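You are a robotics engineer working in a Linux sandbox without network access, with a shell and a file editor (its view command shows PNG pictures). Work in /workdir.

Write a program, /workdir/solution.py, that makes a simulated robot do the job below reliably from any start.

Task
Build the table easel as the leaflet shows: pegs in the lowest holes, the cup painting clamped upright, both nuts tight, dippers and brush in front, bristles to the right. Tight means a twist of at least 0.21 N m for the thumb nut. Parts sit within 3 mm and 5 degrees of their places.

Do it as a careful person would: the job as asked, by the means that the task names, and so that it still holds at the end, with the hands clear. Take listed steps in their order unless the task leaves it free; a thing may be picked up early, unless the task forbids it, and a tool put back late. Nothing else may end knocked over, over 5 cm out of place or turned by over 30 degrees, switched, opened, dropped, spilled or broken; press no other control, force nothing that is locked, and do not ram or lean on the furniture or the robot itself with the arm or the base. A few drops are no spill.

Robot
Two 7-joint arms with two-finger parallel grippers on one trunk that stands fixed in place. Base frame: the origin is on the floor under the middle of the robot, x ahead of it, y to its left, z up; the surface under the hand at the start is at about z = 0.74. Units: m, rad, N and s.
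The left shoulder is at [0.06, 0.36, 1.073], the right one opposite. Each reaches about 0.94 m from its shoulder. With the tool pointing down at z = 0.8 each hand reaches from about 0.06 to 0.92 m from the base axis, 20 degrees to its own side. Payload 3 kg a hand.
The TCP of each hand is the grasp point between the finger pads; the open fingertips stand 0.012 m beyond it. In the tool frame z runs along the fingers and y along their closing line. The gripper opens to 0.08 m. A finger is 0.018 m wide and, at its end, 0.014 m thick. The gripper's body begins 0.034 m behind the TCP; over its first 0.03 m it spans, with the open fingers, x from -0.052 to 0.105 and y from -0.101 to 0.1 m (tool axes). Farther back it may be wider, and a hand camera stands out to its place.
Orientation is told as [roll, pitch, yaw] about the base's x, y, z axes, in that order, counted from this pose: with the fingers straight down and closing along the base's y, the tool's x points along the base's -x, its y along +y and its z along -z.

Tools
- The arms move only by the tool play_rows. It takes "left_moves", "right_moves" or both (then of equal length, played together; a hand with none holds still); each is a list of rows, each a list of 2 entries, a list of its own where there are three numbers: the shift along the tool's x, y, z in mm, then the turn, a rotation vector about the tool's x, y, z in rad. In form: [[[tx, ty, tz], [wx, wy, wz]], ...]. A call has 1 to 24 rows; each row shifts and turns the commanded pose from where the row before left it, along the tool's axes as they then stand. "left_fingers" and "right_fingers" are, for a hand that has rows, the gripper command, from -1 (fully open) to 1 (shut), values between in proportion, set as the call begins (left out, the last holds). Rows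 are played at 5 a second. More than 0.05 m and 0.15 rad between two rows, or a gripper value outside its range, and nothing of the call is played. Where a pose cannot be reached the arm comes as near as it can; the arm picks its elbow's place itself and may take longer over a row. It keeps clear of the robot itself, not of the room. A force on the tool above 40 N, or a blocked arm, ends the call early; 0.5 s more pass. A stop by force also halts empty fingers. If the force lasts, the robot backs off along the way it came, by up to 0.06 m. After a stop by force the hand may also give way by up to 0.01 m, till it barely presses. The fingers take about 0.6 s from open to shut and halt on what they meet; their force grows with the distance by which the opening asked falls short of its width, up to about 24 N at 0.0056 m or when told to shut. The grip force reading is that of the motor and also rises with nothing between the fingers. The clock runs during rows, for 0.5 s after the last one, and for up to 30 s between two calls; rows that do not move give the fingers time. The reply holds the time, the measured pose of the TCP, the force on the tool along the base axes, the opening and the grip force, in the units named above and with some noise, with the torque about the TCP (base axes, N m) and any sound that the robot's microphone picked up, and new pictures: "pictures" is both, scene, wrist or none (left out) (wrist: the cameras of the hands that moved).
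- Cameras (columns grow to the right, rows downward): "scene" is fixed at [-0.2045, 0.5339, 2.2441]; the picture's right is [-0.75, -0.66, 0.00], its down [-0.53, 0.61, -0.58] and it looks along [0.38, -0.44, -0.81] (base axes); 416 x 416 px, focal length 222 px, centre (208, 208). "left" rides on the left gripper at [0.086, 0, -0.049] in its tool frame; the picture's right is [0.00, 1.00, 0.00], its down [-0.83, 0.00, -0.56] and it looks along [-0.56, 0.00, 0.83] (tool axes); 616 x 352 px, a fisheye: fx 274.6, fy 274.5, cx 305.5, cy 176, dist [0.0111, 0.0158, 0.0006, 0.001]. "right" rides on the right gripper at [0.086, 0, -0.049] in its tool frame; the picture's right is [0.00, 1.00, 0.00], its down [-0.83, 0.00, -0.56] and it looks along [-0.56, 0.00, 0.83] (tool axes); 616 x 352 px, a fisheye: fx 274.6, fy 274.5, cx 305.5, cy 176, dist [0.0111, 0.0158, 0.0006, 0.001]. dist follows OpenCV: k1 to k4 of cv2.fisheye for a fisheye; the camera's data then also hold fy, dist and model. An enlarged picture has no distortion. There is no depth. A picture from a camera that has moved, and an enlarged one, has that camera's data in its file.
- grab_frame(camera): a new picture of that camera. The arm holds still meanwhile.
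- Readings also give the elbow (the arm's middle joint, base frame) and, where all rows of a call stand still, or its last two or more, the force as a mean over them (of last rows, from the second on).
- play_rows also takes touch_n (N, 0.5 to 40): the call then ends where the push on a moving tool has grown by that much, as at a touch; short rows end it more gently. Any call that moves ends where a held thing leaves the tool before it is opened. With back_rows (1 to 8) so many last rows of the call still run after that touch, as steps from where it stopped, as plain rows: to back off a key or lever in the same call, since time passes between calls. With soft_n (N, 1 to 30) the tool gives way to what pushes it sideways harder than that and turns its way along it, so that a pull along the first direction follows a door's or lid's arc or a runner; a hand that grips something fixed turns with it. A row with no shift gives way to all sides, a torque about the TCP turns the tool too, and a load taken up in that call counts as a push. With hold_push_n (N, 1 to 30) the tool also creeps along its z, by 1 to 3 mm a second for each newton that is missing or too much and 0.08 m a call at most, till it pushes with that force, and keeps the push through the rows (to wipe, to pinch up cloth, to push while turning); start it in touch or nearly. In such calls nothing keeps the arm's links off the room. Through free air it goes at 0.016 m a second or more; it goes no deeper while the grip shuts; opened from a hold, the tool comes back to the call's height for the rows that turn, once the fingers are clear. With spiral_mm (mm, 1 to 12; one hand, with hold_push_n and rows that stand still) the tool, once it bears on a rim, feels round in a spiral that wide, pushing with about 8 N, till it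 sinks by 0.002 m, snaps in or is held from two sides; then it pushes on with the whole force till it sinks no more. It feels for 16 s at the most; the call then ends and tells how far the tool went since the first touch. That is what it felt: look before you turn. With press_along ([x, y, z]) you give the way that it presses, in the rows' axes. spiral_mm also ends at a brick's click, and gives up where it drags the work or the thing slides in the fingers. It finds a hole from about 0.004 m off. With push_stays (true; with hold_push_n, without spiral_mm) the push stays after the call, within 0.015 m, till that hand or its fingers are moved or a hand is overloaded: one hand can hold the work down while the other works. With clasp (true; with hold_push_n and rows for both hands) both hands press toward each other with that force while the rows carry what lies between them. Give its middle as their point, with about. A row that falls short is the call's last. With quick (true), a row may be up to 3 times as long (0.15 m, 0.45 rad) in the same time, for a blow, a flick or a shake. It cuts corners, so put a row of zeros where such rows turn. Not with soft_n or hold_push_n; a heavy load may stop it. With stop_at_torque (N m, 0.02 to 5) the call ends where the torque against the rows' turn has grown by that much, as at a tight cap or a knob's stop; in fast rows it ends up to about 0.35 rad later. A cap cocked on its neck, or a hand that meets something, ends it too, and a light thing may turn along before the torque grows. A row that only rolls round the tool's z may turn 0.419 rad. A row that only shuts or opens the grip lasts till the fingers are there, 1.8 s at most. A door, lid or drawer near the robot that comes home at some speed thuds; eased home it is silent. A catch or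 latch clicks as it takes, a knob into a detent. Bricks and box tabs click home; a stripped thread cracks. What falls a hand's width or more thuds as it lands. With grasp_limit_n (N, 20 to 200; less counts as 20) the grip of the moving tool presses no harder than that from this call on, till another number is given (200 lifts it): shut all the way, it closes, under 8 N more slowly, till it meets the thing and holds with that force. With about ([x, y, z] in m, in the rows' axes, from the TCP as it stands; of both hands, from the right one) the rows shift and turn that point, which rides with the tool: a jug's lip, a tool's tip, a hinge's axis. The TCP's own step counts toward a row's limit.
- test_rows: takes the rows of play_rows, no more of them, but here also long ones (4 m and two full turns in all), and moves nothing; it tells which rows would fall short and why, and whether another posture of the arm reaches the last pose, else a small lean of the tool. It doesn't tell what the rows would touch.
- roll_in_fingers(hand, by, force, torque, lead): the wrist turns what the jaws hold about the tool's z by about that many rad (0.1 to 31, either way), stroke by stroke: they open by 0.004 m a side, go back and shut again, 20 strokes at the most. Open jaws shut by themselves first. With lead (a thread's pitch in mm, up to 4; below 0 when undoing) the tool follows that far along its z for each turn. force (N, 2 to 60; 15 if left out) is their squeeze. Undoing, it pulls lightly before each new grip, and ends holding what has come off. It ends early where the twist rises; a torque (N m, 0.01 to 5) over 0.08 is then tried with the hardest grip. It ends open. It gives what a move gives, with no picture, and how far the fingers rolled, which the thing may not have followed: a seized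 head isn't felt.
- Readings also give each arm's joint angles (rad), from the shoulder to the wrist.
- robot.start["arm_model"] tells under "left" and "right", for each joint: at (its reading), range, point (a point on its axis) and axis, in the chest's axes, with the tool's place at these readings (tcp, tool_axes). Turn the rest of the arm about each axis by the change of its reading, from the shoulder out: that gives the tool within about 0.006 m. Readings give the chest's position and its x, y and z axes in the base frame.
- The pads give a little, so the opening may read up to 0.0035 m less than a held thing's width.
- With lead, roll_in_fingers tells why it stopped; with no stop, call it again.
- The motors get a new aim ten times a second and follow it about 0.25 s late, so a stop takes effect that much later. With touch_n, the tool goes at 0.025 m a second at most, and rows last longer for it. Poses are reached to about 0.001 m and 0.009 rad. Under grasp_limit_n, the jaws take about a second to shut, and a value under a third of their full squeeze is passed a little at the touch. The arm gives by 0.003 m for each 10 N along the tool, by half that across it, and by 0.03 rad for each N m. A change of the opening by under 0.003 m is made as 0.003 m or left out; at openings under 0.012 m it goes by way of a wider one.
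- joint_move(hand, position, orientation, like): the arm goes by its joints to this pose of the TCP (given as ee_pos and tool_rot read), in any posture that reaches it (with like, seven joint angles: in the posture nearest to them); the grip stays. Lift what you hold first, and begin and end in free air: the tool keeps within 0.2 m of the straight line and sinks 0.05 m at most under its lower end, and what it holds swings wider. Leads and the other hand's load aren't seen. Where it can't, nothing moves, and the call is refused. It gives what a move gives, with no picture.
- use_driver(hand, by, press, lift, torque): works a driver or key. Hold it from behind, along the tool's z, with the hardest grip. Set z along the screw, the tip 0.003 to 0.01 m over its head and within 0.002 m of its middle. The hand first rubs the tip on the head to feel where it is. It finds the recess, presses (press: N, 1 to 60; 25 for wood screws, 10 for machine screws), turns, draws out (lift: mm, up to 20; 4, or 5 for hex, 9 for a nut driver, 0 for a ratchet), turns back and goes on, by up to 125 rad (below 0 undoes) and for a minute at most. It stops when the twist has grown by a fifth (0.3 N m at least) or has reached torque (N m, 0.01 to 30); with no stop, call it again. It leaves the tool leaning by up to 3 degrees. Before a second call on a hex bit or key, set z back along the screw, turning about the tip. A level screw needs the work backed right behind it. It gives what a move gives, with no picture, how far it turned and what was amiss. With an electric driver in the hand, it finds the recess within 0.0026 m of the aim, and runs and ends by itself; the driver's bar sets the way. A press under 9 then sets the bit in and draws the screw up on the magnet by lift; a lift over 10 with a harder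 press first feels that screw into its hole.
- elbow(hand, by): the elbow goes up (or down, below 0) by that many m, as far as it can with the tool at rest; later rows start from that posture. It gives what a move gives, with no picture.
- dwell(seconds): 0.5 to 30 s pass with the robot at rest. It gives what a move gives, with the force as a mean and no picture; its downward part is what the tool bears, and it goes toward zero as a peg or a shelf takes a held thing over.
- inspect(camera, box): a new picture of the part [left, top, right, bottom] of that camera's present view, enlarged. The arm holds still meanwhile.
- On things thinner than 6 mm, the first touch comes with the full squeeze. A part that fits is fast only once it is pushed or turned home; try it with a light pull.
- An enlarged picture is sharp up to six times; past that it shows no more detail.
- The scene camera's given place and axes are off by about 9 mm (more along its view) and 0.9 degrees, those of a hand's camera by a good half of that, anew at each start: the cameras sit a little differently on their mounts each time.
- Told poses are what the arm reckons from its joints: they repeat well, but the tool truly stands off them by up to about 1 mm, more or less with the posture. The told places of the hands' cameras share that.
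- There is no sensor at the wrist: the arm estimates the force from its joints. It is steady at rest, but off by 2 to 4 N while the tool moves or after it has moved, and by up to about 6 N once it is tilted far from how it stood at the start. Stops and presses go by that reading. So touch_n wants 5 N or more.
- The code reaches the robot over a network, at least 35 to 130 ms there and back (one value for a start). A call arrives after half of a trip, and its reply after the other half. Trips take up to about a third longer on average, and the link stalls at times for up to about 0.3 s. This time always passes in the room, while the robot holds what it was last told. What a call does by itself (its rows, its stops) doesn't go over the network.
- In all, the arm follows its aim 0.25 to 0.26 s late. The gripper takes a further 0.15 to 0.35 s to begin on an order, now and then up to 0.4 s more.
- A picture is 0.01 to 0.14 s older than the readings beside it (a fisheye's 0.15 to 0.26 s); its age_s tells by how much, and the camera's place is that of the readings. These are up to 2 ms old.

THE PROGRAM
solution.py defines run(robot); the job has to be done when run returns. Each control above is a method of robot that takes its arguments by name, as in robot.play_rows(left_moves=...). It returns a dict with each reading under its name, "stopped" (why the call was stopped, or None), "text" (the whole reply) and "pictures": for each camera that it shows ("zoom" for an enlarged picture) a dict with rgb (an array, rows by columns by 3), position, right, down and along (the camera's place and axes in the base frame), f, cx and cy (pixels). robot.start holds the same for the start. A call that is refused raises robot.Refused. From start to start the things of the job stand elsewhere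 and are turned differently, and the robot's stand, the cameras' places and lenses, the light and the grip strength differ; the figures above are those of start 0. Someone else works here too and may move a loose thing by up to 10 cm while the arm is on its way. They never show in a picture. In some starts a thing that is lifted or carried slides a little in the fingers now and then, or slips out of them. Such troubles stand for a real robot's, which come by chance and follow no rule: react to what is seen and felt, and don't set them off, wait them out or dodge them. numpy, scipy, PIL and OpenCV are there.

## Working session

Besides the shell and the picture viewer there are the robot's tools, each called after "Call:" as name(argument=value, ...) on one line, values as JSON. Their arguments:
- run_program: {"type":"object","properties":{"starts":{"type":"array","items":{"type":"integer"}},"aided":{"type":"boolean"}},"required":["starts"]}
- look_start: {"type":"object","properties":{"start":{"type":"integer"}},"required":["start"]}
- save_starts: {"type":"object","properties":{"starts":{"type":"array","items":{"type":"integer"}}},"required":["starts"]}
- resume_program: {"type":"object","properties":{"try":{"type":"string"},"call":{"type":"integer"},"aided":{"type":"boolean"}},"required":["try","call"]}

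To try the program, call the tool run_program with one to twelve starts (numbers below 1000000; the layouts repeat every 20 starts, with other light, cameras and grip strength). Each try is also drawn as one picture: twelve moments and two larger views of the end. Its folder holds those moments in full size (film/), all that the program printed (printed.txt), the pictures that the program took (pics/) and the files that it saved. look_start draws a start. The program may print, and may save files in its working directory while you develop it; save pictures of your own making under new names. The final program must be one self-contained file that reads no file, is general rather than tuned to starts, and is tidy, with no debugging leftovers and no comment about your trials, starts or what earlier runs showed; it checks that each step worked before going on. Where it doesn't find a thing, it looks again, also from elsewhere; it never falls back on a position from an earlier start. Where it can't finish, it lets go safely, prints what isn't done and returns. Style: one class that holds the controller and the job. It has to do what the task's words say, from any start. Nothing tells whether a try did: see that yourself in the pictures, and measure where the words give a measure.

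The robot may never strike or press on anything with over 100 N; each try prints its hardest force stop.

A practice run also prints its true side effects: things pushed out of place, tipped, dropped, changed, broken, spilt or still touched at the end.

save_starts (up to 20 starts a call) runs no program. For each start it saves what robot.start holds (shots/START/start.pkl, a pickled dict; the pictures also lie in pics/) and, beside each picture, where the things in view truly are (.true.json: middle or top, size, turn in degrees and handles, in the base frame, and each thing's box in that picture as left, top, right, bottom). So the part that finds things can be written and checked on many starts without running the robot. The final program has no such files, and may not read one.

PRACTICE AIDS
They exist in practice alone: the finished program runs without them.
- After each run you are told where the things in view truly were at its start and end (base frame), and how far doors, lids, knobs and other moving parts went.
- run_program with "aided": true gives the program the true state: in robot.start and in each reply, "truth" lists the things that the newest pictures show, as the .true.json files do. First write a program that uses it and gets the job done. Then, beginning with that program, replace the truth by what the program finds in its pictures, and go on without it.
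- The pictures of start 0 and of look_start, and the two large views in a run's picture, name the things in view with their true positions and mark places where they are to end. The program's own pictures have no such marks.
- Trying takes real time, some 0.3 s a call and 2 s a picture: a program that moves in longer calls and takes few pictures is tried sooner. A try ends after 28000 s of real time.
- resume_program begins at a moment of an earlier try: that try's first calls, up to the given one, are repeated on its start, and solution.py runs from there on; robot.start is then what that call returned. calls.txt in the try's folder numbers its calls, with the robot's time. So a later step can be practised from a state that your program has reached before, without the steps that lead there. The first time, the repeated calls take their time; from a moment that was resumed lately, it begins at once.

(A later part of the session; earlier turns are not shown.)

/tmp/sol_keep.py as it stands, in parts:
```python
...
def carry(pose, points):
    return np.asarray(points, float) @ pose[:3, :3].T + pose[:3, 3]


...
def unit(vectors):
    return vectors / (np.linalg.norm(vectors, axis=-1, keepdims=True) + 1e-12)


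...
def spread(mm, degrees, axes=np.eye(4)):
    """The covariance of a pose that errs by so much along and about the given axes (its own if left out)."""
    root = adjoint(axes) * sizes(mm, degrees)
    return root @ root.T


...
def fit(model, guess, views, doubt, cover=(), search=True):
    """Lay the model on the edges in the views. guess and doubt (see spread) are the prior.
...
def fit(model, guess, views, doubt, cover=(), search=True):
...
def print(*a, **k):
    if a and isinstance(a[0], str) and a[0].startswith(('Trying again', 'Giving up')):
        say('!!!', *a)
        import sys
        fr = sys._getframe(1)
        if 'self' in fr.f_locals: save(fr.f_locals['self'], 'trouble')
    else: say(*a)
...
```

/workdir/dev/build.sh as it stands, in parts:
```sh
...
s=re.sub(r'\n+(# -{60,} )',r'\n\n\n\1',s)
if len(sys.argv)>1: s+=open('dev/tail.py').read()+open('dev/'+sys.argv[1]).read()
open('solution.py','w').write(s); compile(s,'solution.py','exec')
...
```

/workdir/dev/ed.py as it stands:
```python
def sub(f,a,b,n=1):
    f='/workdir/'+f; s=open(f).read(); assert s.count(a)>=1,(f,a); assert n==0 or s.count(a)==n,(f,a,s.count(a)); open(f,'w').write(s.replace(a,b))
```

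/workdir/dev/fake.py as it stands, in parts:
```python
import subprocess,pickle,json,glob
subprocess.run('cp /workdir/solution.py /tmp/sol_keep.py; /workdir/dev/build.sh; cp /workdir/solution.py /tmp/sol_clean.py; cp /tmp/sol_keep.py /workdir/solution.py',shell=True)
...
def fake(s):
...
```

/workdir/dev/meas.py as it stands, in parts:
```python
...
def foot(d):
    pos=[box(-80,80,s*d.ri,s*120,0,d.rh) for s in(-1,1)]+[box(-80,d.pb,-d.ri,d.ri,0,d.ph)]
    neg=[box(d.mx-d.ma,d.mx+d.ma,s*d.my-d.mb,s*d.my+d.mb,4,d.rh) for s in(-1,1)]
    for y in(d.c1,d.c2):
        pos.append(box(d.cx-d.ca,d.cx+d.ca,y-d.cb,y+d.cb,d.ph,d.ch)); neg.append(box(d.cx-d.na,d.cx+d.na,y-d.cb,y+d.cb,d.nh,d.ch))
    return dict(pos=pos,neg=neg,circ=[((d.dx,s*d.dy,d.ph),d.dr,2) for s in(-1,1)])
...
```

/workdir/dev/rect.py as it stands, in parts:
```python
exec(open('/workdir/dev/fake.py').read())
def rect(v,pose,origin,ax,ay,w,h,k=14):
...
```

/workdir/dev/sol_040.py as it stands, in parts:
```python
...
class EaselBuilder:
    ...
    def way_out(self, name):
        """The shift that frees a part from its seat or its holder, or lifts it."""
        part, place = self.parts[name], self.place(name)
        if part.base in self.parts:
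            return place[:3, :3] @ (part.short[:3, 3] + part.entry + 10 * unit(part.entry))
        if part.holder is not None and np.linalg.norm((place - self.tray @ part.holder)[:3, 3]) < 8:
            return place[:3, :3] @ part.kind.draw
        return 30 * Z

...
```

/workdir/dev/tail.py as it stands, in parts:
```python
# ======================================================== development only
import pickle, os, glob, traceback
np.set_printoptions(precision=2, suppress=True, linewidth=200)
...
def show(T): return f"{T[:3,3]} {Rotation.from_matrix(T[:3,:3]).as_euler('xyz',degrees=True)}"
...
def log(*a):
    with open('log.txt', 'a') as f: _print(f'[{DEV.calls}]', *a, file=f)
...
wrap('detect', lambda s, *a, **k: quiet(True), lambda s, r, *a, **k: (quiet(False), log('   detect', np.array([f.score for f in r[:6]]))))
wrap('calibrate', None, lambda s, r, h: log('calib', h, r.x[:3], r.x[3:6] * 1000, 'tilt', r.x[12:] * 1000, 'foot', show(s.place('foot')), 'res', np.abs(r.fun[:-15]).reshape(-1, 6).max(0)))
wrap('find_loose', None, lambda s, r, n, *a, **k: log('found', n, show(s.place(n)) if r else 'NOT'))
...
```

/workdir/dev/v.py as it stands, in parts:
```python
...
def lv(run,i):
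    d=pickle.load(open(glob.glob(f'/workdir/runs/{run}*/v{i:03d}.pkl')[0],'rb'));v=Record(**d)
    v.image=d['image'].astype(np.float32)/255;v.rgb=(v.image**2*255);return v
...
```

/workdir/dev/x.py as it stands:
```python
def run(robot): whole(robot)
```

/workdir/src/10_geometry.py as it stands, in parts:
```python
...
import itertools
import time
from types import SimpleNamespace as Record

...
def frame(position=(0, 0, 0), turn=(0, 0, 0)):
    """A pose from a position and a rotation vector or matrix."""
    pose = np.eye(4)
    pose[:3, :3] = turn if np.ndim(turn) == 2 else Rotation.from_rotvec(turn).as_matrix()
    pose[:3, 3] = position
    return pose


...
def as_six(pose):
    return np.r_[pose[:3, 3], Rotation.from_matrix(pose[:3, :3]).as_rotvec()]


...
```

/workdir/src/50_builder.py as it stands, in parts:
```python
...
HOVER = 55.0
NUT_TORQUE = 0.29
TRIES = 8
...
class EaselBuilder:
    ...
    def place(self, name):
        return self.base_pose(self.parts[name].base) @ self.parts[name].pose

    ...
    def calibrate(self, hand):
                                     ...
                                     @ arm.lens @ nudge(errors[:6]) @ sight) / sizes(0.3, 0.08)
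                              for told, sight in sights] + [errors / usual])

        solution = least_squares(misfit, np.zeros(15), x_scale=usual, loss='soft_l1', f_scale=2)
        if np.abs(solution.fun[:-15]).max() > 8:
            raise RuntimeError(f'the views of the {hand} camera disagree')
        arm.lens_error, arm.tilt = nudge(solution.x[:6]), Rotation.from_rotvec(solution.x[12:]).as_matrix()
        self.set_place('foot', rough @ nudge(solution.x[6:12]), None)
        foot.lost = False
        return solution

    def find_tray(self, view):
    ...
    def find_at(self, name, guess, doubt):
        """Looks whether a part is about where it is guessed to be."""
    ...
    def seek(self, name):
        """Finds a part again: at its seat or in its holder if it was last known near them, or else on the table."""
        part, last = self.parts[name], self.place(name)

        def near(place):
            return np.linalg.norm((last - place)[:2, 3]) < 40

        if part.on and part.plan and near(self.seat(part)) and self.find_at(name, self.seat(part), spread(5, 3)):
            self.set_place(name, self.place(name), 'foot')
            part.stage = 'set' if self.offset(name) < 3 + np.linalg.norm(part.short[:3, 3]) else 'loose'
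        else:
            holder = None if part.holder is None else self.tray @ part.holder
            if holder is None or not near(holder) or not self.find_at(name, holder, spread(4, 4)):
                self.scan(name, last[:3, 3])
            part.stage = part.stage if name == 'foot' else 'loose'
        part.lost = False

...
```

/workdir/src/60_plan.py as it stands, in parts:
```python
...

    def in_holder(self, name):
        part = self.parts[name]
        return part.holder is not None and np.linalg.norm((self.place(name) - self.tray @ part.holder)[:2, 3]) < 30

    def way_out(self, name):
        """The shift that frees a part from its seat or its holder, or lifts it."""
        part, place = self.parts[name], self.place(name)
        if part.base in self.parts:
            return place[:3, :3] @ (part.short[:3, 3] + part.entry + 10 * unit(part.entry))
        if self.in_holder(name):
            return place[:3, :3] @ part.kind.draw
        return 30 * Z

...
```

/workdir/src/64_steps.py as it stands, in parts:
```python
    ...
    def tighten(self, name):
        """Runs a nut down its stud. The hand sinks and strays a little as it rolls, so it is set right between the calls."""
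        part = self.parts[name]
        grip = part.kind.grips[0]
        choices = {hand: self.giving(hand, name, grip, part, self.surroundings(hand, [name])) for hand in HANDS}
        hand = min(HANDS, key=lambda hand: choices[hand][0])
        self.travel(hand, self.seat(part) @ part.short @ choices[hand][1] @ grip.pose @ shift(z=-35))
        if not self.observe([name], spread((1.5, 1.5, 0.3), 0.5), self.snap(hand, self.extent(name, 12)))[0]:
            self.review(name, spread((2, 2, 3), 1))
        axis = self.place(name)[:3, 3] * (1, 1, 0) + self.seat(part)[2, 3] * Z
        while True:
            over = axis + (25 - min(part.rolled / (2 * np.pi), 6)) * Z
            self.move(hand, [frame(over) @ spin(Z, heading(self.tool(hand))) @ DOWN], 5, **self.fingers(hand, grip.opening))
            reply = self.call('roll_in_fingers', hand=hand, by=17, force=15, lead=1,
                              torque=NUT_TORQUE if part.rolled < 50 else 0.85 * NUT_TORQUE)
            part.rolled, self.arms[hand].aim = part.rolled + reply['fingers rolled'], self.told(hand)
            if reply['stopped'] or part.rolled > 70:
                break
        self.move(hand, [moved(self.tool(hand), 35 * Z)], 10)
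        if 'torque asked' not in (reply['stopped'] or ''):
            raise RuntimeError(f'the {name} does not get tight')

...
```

```bash
cd /workdir && python3 - <<'E'
exec(open('/workdir/dev/ed.py').read())
sub('src/60_plan.py',"if self.in_holder(name):","if part.holder is not None and np.linalg.norm((place - self.tray @ part.holder)[:3, 3]) < 8:")
sub('src/60_plan.py',"""    def in_holder(self, name):
        part = self.parts[name]
        return part.holder is not None and np.linalg.norm((self.place(name) - self.tray @ part.holder)[:2, 3]) < 30

""","")
sub('src/50_builder.py',"self.find_at(name, holder, spread(4, 4))","self.find_at(name, holder, spread((4, 9, 3), 4))")
E
cat > /tmp/t9.py <<'E'
import sys,os
os.environ['OMP_NUM_THREADS']='1'
runs=sys.argv[1:];sys.argv=['x']
exec(open('/workdir/dev/v.py').read())
import collections
R=collections.defaultdict(list)
for r in runs:
    n=len(glob.glob(f'/workdir/runs/{r}/v*.pkl'))
    for i in range(17,n):
        v=lv(r,i)
        if len(v.fits)>4: continue
        for f in v.fits:
            if f['name']=='TRAY': continue
            m=globals()[f['name']]
            a=fit(m,f['guess'],[v],f['doubt'],f['cover'])
            b=fit(m,f['guess'],[v],f['doubt']+spread(1.6,0.3),f['cover'])
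            if not len(a.points) or not len(b.points): continue
            c=a.points.mean(0);d=carry(b.pose,c)-carry(a.pose,c);ray=unit(carry(a.pose,c)-v.camera[:3,3]);d=np.linalg.norm(d-ray*(d@ray))
            R[f['name']].append(d)
            if d>.6 or abs(a.share-b.share)>.08: print(r,i,f['name'],'%.2f %.2f d %.1f'%(a.share,b.share,d),flush=True)
for k,v in R.items(): print(k,len(v),np.percentile(v,[50,90,99]))
E
(timeout 560 python3 /tmp/t9.py 040_start42 040_start44 040_start46 040_start47 040_start48 > /tmp/o1.txt &  timeout 560 python3 /tmp/t9.py 040_start50 040_start54 040_start55 040_start57 040_start58 > /tmp/o2.txt; wait); cat /tmp/o1.txt /tmp/o2.txt
```

```text
040_start42 21 UPRIGHT 0.75 0.76 d 2.6
040_start42 22 UPRIGHT 0.59 0.81 d 3.3
040_start42 22 FOOT 0.46 0.90 d 4.5
040_start42 23 UPRIGHT 0.49 0.72 d 3.0
040_start42 23 FOOT 0.26 0.89 d 7.5
040_start42 24 UPRIGHT 0.75 0.83 d 3.7
040_start42 24 FOOT 0.32 0.86 d 6.9
040_start42 40 UPRIGHT 0.85 0.88 d 0.6
040_start42 49 PAINTING 0.76 0.79 d 0.7
040_start42 56 PAINTING 0.80 0.82 d 0.9
040_start42 67 UPRIGHT 0.83 0.81 d 0.7
040_start42 76 UPRIGHT 0.75 0.46 d 1.8
040_start42 78 NUT 0.68 0.78 d 0.0
040_start42 78 UPRIGHT 0.49 0.76 d 5.7
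040_start42 83 UPRIGHT 0.79 0.76 d 1.1
040_start42 86 UPRIGHT 0.72 0.65 d 1.5
040_start42 97 BRUSH 0.67 0.72 d 4.2
040_start42 99 PAINTING 0.78 0.81 d 0.9
040_start44 84 UPRIGHT 0.60 0.60 d 0.8
040_start44 88 UPRIGHT 0.70 0.77 d 0.6
040_start44 103 PAINTING 0.67 0.70 d 0.7
040_start46 28 UPRIGHT 0.61 0.71 d 0.2
040_start46 39 UPRIGHT 0.68 0.69 d 1.0
040_start46 42 PAINTING 0.81 0.82 d 0.7
040_start46 49 UPRIGHT 0.88 0.89 d 0.7
040_start46 50 PAINTING 0.85 0.85 d 0.7
040_start46 52 PAINTING 0.63 0.64 d 0.9
040_start46 62 WASHER 0.80 0.53 d 1.5
040_start46 67 UPRIGHT 0.82 0.82 d 2.1
040_start46 68 WASHER 0.74 0.88 d 1.5
040_start46 82 UPRIGHT 0.73 0.67 d 1.0
040_start47 45 PAINTING 0.71 0.78 d 3.7
040_start47 52 PAINTING 0.78 0.78 d 0.7
040_start47 57 UPRIGHT 0.35 0.43 d 4.0
040_start47 73 UPRIGHT 0.87 0.79 d 3.6
040_start47 83 UPRIGHT 0.67 0.80 d 0.5
040_start48 19 UPRIGHT 0.64 0.67 d 1.1
040_start48 52 UPRIGHT 0.43 0.41 d 5.3
040_start48 69 UPRIGHT 0.59 0.42 d 4.4
040_start48 71 UPRIGHT 0.72 0.75 d 1.9
040_start48 92 BRUSH 0.77 0.78 d 0.9
040_start48 93 BRUSH 0.61 0.66 d 0.6
FOOT 97 [0.   0.02 6.92]
UPRIGHT 283 [0.04 0.51 4.03]
PEG 49 [0.   0.02 0.21]
DIPPER 43 [0.   0.06 0.22]
LEDGE 60 [0.01 0.04 0.14]
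PAINTING 43 [0.1  0.74 2.53]
CLAMP 26 [0.   0.04 0.05]
RAIL 28 [0.02 0.14 0.27]
WASHER 54 [0.   0.03 1.48]
NUT 62 [0.01 0.02 0.09]
BRUSH 24 [0.12 0.54 3.42]
040_start50 35 UPRIGHT 0.75 0.79 d 0.9
040_start50 44 LEDGE 0.86 0.68 d 0.1
040_start50 46 PAINTING 0.68 0.70 d 0.7
040_start50 52 PAINTING 0.79 0.80 d 1.0
040_start50 67 UPRIGHT 0.54 0.52 d 1.1
040_start50 68 UPRIGHT 0.57 0.70 d 2.8
040_start54 34 UPRIGHT 0.83 0.83 d 0.7
040_start54 42 PAINTING 0.94 0.94 d 0.7
040_start54 43 PAINTING 0.51 0.72 d 6.8
040_start54 44 PAINTING 0.56 0.78 d 1.9
040_start54 46 PAINTING 0.73 0.74 d 4.1
040_start54 64 UPRIGHT 0.58 0.63 d 0.9
040_start54 97 PAINTING 0.75 0.75 d 0.6
040_start55 73 UPRIGHT 0.52 0.53 d 1.5
040_start55 79 UPRIGHT 0.73 0.73 d 0.9
040_start57 19 UPRIGHT 0.62 0.60 d 1.2
040_start57 44 PAINTING 0.69 0.72 d 4.8
040_start57 68 UPRIGHT 0.80 0.78 d 1.0
040_start57 72 UPRIGHT 0.63 0.47 d 4.8
040_start57 91 BRUSH 0.78 0.81 d 0.8
040_start57 92 BRUSH 0.75 0.81 d 1.3
040_start57 95 PAINTING 0.80 0.81 d 0.8
040_start58 19 UPRIGHT 0.68 0.72 d 0.6
040_start58 44 PAINTING 0.83 0.85 d 1.4
040_start58 63 UPRIGHT 0.77 0.76 d 3.4
040_start58 66 UPRIGHT 0.75 0.78 d 0.7
040_start58 68 UPRIGHT 0.74 0.73 d 0.8
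040_start58 83 UPRIGHT 0.81 0.83 d 0.6
040_start58 87 FOOT 0.61 0.81 d 3.7
FOOT 83 [0.   0.01 0.69]
UPRIGHT 268 [0.02 0.44 1.95]
PEG 50 [0.01 0.02 0.04]
LEDGE 66 [0.01 0.04 0.11]
PAINTING 47 [0.16 1.19 5.86]
CLAMP 25 [0.01 0.06 0.08]
RAIL 28 [0.02 0.15 0.21]
WASHER 51 [0.   0.01 0.08]
NUT 48 [0.01 0.02 0.1 ]
DIPPER 34 [0.   0.05 0.24]
BRUSH 20 [0.11 0.33 1.16]
```

```bash
cd /workdir && for d in runs/040_*; do f=$d/log.txt; [ -f $f ] || f=$d/printed.txt; echo $d $(grep -E 'roll_in_fingers' $f | sed -E 's/.*fingers rolled: ?([0-9.]+).*/\1/; s/.*roll_in_fingers //' | cut -c1-90 | tr '\n' '|'); done | cut -c1-600 | head -12; ls runs/040_start44 | grep -v pkl; tail -30 runs/040_start44/calls.txt | cut -c1-150 | head -5
```

```text
runs/040_start42 17.0|strokes: 7|16.232|strokes: 6|4.538|strokes: 5|stopped: the twist at the wrist rose to the torque asked for|17.0|strokes: 7|17.0|strokes: 7|3.176|strokes: 4|stopped: the twist at the wrist rose to the torque asked for|
runs/040_start44 17.0|strokes: 7|16.232|strokes: 6|4.555|strokes: 4|stopped: the twist at the wrist rose to the torque asked for|17.0|strokes: 7|17.0|strokes: 7|3.718|strokes: 3|stopped: the twist at the wrist rose to the torque asked for|
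runs/040_start46 17.0|strokes: 7|16.232|strokes: 6|15.708|strokes: 6|12.566|strokes: 5|0.698|strokes: 2|stopped: the twist at the wrist rose to the torque asked for|17.0|strokes: 7|17.0|strokes: 7|8.727|strokes: 5|stopped: the twist at the wrist rose to the torque asked for|
runs/040_start47 17.0|strokes: 7|16.406|strokes: 6|15.708|strokes: 6|15.708|strokes: 6|0.035|strokes: 2|stopped: the twist at the wrist rose to the torque asked for|17.0|strokes: 7|17.0|strokes: 7|16.93|strokes: 6|0.576|strokes: 2|stopped: the twist at the wrist rose to the torque asked for|
runs/040_start48 17.0|strokes: 7|16.232|strokes: 6|4.538|strokes: 5|stopped: the twist at the wrist rose to the torque asked for|17.0|strokes: 7|17.0|strokes: 7|3.718|strokes: 3|stopped: the twist at the wrist rose to the torque asked for|
runs/040_start50
runs/040_start51
runs/040_start52
runs/040_start54 17.0|strokes: 6|15.708|strokes: 6|4.992|strokes: 5|stopped: the twist at the wrist rose to the torque asked for|17.0|strokes: 7|17.0|strokes: 7|3.718|strokes: 4|stopped: the twist at the wrist rose to the torque asked for|
runs/040_start55 17.0|strokes: 7|16.232|strokes: 6|5.027|strokes: 4|stopped: the twist at the wrist rose to the torque asked for|17.0|strokes: 7|17.0|strokes: 7|3.578|strokes: 4|stopped: the twist at the wrist rose to the torque asked for|
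runs/040_start57 17.0|strokes: 7|16.406|strokes: 6|8.57|strokes: 5|stopped: the twist at the wrist rose to the torque asked for|17.0|strokes: 7|17.0|strokes: 7|3.578|strokes: 4|stopped: the twist at the wrist rose to the torque asked for|
runs/040_start58 17.0|strokes: 7|16.232|strokes: 6|4.573|strokes: 4|stopped: the twist at the wrist rose to the torque asked for|17.0|strokes: 7|17.0|strokes: 7|9.076|strokes: 5|stopped: the twist at the wrist rose to the torque asked for|
calls.txt
film
film.png
log.txt
pics
printed.txt
solution.py
500 1200.0 s joint_move
501 1202.0 s play_rows
502 1202.1 s inspect
503 1203.9 s play_rows
504 1206.3 s joint_move
```

```bash
cd /workdir && for d in runs/040_* runs/041_*; do f=$d/log.txt; [ -f $f ] || f=$d/printed.txt; echo $d $(grep -E ' fingers (left|right) 0 ' $f | awk '{print substr($3,1,1) $6}' | tr '\n' ' '); done | cut -c1-200; grep -B2 -A14 'roll_in_fingers' runs/040_start46/log.txt | cut -c1-220 | sed -n 1,60p
```

```text
runs/040_start42 r38.3 l39.4 l39.1 r38.6 r28.9 r39.5 r38.9 r30.1 r38.9 r38.8 l38.9 l30.2 l38.9 r39.1 r39.2 r39.7 r39.0 r39.4 r39.3 r38.9 l30.1
runs/040_start44 l33.2 l32.8 l33.1 r33.3 r22.5 r32.9 r25.5 l33.0 r33.3 l32.8 r25.5 l33.3 r33.2 r32.9 r33.3 r33.0 r32.8 r32.8 l32.9 l25.2
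runs/040_start46 r34.8 l35.0 l35.0 r35.3 r27.2 r34.6 r24.8 l34.8 r34.4 l35.3 l27.4 l27.1 l34.8 r35.2 r35.1 r34.6 r34.5 r34.9 r34.8 r35.4 r27.1
runs/040_start47 r24.0 l23.9 l23.5 r23.9 r19.2 r24.2 r19.1 l24.1 r23.9 l24.2 l18.5 r18.3 l24.2 r24.0 r23.4 r24.5 r24.2 r23.9 r23.9 r23.5 r18.3
runs/040_start48 l24.2 l23.8 l24.1 r24.6 r16.3 r24.4 r17.4 l24.1 r23.7 l23.5 r15.7 l23.9 r23.8 r24.2 r23.6 r23.8 r24.1 r23.8 r23.9
runs/040_start50 r23.7 l24.0 l24.0 r24.5 r16.2 r23.6 r19.1 l24.0 r23.8 l24.0 r18.9 r16.6 r19.0 l24.3 r23.7
runs/040_start51 r25.2 l25.3 l25.0 r25.5 r18.9 r25.3 r18.1 l24.7 r25.0 l25.5 r19.8
runs/040_start52 l25.1 l24.8 l25.1 r24.7 r19.6 r25.7 r19.0 l24.5 r25.5 l25.2 r19.7
runs/040_start54 l30.8 l31.3 l30.7 r30.8 r24.5 r30.8 r23.6 l31.0 r30.5 l31.2 r23.9 l30.8 r31.1 r30.9 r30.8 r30.9 r30.8 r30.6 l31.1
runs/040_start55 l30.7 l30.5 l31.0 r30.1 r23.9 r31.1 r24.0 l30.1 r30.9 l30.8 r24.2 l31.2 r31.4 r31.1 r30.8 r31.2 r31.4 r30.6 l31.2 r24.0
runs/040_start57 r32.9 l33.1 l32.9 r33.3 r20.3 r33.2 r25.6 l33.0 r32.8 l33.1 r24.1 l33.2 r32.9 r32.8 r33.1 r32.7 r33.1 r32.8 r32.9 r26.0
runs/040_start58 r29.1 l29.2 l28.7 r29.1 r22.8 r29.3 r22.5 l29.2 r28.8 l28.9 r22.2 r22.7 r19.3 l29.2 r28.8 r28.9 r29.0 r29.2 r29.0 r28.6 l28.9 l22.3
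runs/041_start102 r25.0
runs/041_start114 r44.4
runs/041_start42 r39.3
runs/041_start47 r23.7
runs/041_start54 r31.2
runs/041_start62 r23.4
runs/041_start67 r42.1
runs/041_start74 r27.0
runs/041_start82 r29.1
runs/041_start94 r28.8
[389]    obs right nut [698.39 -91.25 991.37] [-0.2  -0.25 -3.61]
[390]    play right {'right_fingers': 0.0} to [ 698.39  -91.25 1011.41] err [-0.09  0.15  0.59] [-2.11  0.15 -0.03] F [-3.2 -1.1 -1.7] w 40.0
[391]    >> roll_in_fingers fingers rolled: 17.0
[391]    >> roll_in_fingers strokes: 7
[392]    play right {'right_fingers': 0.0} to [ 698.39  -91.25 1008.71] err [0.51 0.05 0.59] [ 5.12  0.15 -0.  ] F [-4.5  0.3 -0.6] w 39.5
[393]    >> roll_in_fingers fingers rolled: 16.232
[393]    >> roll_in_fingers strokes: 6
[394]    play right {'right_fingers': 0.0} to [ 698.39  -91.25 1006.12] err [-0.29  0.05  0.58] [-2.83  4.06  1.05] F [-2.7 -0.8  0.1] w 39.5
[395]    >> roll_in_fingers fingers rolled: 15.708
[395]    >> roll_in_fingers strokes: 6
[396]    play right {'right_fingers': 0.0} to [ 698.39  -91.25 1005.41] err [-0.09  0.05 -0.91] [3.18 4.07 0.  ] F [-3.6 -1.4 -2. ] w 40.3
[397]    >> roll_in_fingers fingers rolled: 12.566
[397]    >> roll_in_fingers strokes: 5
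[398]    play right {'right_fingers': 0.0} to [ 698.39  -91.25 1005.41] err [-0.29  0.15 -0.41] [ 4.17 -1.93 -0.01] F [-5.2  0.3 -1.1] w 39.5
[399]    >> roll_in_fingers fingers rolled: 0.698
[399]    >> roll_in_fingers strokes: 2
[399]    >> roll_in_fingers stopped: the twist at the wrist rose to the torque asked for
[399]    STOP the twist at the wrist rose to the torque asked for
[400]    play right {} to [ 697.9  -91.2 1039.6] err [-0.5  0.1 -0.7] [0. 0. 0.] F [-3.   0.2 -2.3] w 43.2
[400]    gap [4.07 2.82 2.27] off [-0.  0. -0.]
[401]    went [(697, -91, 1039), (652, -170, 1149)] right tcp [ 653. -170. 1150.] tw -1 lean 0.13 elbow [ 171. -330. 1378.] side -0 q [ 0.24  0.11  0.04  1.77  0.14  1.13 -0.82] t 968.3 dq 0.04
[402]    fingers right 80.0 80.10000000000001 0.1 F [-2.2  1.2 -3.1]
[403]    fit v75 NUT share 0.87 score 0.85 n 129 change [-2.53 -4.79  2.47 -0.75  0.64 -0.  ]
[403]    fit v75 UPRIGHT share 0.00 score 0.00 n 0 change [0. 0. 0. 0. 0. 0.]
[403]    obs right nut [697.52 -92.61 985.81] [-0.49  0.08 -3.64]
[403]    obs right upright [699.5  -92.53 756.42] [-0.23 -0.31 -3.64]
[403]   off seat [-0.7  -1.11 -0.6  -0.26  0.4   0.  ]
[403] === STATE right nut robot time 969.6 real 1703
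[403] TAKE left nut right 2.8 [ 697.64 -224.34  769.76] [ -0. -15.  30.] opening 40
[405]    went [(653, -170, 1149), (685, -231, 870)] right tcp [ 686. -232.  823.] tw -25 lean 0.09 elbow [ 297. -321. 1294.] side -2 q [ 0.14  0.57  0.07  2.05  0.18  0.28 -0.5 ] t 972.7 dq 0.02
[406]    fit v76 NUT share 0.85 score 0.81 n 129 change [-2.1   0.45  1.56 -0.1   1.34  0.  ]
--
[430]    obs left nut [709.8  109.03 992.07] [-0.01 -0.39 -3.42]
[431]    play left {'left_fingers': 0.0} to [ 709.8   109.03 1011.18] err [ 0.4  -0.03 -0.18] [ 5.    2.22 -0.03] F [ 1.  -0.5  1.1] w 40.0
[432]    >> roll_in_fingers fingers rolled: 17.0
[432]    >> roll_in_fingers strokes: 7
[433]    play left {'left_fingers': 0.0} to [ 709.8   109.03 1008.48] err [-0.7   0.17  0.72] [ 6.23  3.39 -0.09] F [ 1.   0.1 -0.5] w 39.5
[434]    >> roll_in_fingers fingers rolled: 17.0
[434]    >> roll_in_fingers strokes: 7
[435]    play left {'left_fingers': 0.0} to [ 709.8   109.03 1005.77] err [-0.7  -0.23  0.13] [-0.5   2.59  0.  ] F [ 1.4 -0.5 -0.9] w 39.5
[436]    >> roll_in_fingers fingers rolled: 8.727
[436]    >> roll_in_fingers strokes: 5
[436]    >> roll_in_fingers stopped: the twist at the wrist rose to the torque asked for
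[436]    STOP the twist at the wrist rose to the torque asked for
[437]    play left {} to [ 708.5  107.2 1040.1] err [-0.1  0.3 -0.1] [-0.  0.  1.] F [ 0.5 -0.2 -2.8] w 42.6
[437]    gap [4.07 2.82 2.27] off [ 0. -0. -0.]
[438]    went [(708, 108, 1040), (710, 199, 1150)] left tcp [ 710.  199. 1150.] tw -34 lean 0.19 elbow [ 238.  328. 1345.] side 2 q [ 0.16  0.33  0.04  1.44  0.18  1.34 -1.41] t 1202.8 dq 0.02
[439]    fingers left 80.0 79.60000000000001 0.0 F [ 1.6 -1.5 -0.8]
[440]    fit v82 NUT share 0.80 score 0.76 n 129 change [-0.79  3.42  2.87  1.1  -0.46 -0.  ]
[440]    fit v82 UPRIGHT share 0.69 score 0.67 n 35 change [-0.06  1.22  0.18 -0.46 -0.08 -0.23]
[440]    obs left nut [710.03 108.61 986.75] [ 0.3  -0.8  -3.34]
[440]    obs left upright [712.33 108.45 755.9 ] [-0.41 -0.48 -3.34]
[440]   off seat [-0.36 -1.61  0.86  0.71 -0.32  0.01]
[440] === STATE left nut robot time 1204.0 real 2152
[440] TAKE right dipper right 1.7 [ 670.96 -414.11  781.7 ] [  0. -20. -45.] opening 46
[441]    went [(410, -403, 1123), (658, -401, 833)] right tcp [ 658. -400.  833.] tw -89 lean 0.24 elbow [ 278. -348. 1316.] side 8 q [ 0.14  0.48 -0.21  2.18 -0.53  0.27  1.24] t 1206.8 dq 0.02
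[442]    fingers right 80.0 80.10000000000001 0.0 F [-4.2 -1.2 -1.3]
```

```bash
cd /workdir && for s in 46 47 44; do echo == $s; grep -B1 roll_in runs/040_start$s/calls.txt | grep -v '^--' | tr '\n' ';'; echo; done; grep -E 'roll_in_fingers|STATE' runs/040_start47/log.txt | cut -c1-120 | tail -32; ls dev; grep -l "roll_in_fingers" dev/*.py
```

```text
== 46
390 678.9 s play_rows;391 743.1 s roll_in_fingers;392 744.5 s play_rows;393 808.8 s roll_in_fingers;394 809.7 s play_rows;395 880.0 s roll_in_fingers;396 881.0 s play_rows;397 940.6 s roll_in_fingers;398 941.6 s play_rows;399 965.1 s roll_in_fingers;431 1014.2 s play_rows;432 1079.5 s roll_in_fingers;433 1080.9 s play_rows;434 1146.7 s roll_in_fingers;435 1147.8 s play_rows;436 1199.8 s roll_in_fingers;
== 47
386 670.5 s play_rows;387 734.3 s roll_in_fingers;388 735.2 s play_rows;389 796.4 s roll_in_fingers;390 797.3 s play_rows;391 862.8 s roll_in_fingers;392 863.7 s play_rows;393 933.2 s roll_in_fingers;394 934.2 s play_rows;395 955.5 s roll_in_fingers;426 1005.0 s play_rows;427 1068.3 s roll_in_fingers;428 1069.3 s play_rows;429 1132.0 s roll_in_fingers;430 1133.5 s play_rows;431 1204.1 s roll_in_fingers;432 1205.5 s play_rows;433 1228.1 s roll_in_fingers;
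== 44
390 711.4 s play_rows;391 776.6 s roll_in_fingers;392 777.7 s play_rows;393 840.7 s roll_in_fingers;394 841.7 s play_rows;395 877.5 s roll_in_fingers;427 934.9 s play_rows;428 1000.4 s roll_in_fingers;429 1001.5 s play_rows;430 1067.2 s roll_in_fingers;431 1068.2 s play_rows;432 1094.1 s roll_in_fingers;
[175] === STATE left peg robot time 306.4 real 517
[203] === STATE ledge robot time 365.1 real 595
[231] === STATE painting robot time 407.6 real 655
[279] === STATE clamp robot time 500.4 real 764
[308] === STATE rail robot time 547.5 real 821
[331] === STATE right washer robot time 585.8 real 869
[360] === STATE left washer robot time 633.2 real 929
[387]    >> roll_in_fingers fingers rolled: 17.0
[387]    >> roll_in_fingers strokes: 7
[389]    >> roll_in_fingers fingers rolled: 16.406
[389]    >> roll_in_fingers strokes: 6
[391]    >> roll_in_fingers fingers rolled: 15.708
[391]    >> roll_in_fingers strokes: 6
[393]    >> roll_in_fingers fingers rolled: 15.708
[393]    >> roll_in_fingers strokes: 6
[395]    >> roll_in_fingers fingers rolled: 0.035
[395]    >> roll_in_fingers strokes: 2
[395]    >> roll_in_fingers stopped: the twist at the wrist rose to the torque asked for
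[399] === STATE right nut robot time 959.8 real 1725
[427]    >> roll_in_fingers fingers rolled: 17.0
[427]    >> roll_in_fingers strokes: 7
[429]    >> roll_in_fingers fingers rolled: 17.0
[429]    >> roll_in_fingers strokes: 7
[431]    >> roll_in_fingers fingers rolled: 16.93
[431]    >> roll_in_fingers strokes: 6
[433]    >> roll_in_fingers fingers rolled: 0.576
[433]    >> roll_in_fingers strokes: 2
[433]    >> roll_in_fingers stopped: the twist at the wrist rose to the torque asked for
[437] === STATE left nut robot time 1232.9 real 2248
[461] === STATE right dipper robot time 1266.9 real 2280
[485] === STATE left dipper robot time 1306.4 real 2325
[514] === STATE brush robot time 1352.9 real 2364
build.sh
e1.py
e2.py
e3.py
e4.py
e5.py
ed.py
fake.py
g.sh
hand.py
l.sh
meas.py
mk.sh
off.py
p1.py
rect.py
sheet.py
sites.pkl
sol_040.py
tail.py
v.py
x.py
xlib.py
dev/sol_040.py
```

```bash
cd /workdir && python3 - <<'E'
exec(open('/workdir/dev/ed.py').read())
sub('src/64_steps.py',"""                              torque=NUT_TORQUE if part.rolled < 50 else 0.85 * NUT_TORQUE)""","""                              torque=float(np.interp(part.rolled, (35, 65), NUT_TORQUES)))""")
sub('src/64_steps.py',"part.rolled > 70","part.rolled > 85")
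sub('src/64_steps.py','''"""Runs a nut down its stud. The hand sinks and strays a little as it rolls, so it is set right between the calls."""''',
'''"""Runs a nut down its stud. The hand sinks and strays a little as it rolls, so it is set right between the calls.
        Where the pads slip before the higher torque, the lower one will do: it is still above what counts as tight."""''')
sub('src/50_builder.py',"NUT_TORQUE = 0.29","NUT_TORQUES = (0.29, 0.23)")
sub('src/10_geometry.py',"import time\n","")
sub('dev/tail.py',"import pickle, os,","import time, pickle, os,")
sub('dev/fake.py',"import subprocess,","import time,subprocess,")
sub('src/50_builder.py',"""        foot.lost = False
        return solution
""","""        foot.lost = False
""")
sub('dev/tail.py',"""log('calib', h, r.x[:3], r.x[3:6] * 1000, 'tilt', r.x[12:] * 1000, 'foot', show(s.place('foot')), 'res', np.abs(r.fun[:-15]).reshape(-1, 6).max(0)))""",
"""log('calib', h, as_six(s.arms[h].lens_error) * [1, 1, 1, 1e3, 1e3, 1e3], 'tilt', as_six(frame(turn=s.arms[h].tilt))[3:] * 1000, 'foot', show(s.place('foot'))))""")
E
dev/build.sh x.py; python3 -c "
import ast;ast.parse(open('/workdir/solution.py').read())"; grep -n "angle(" src/*.py | head
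```

```text
src/10_geometry.py:74:def angle(a, b):
```

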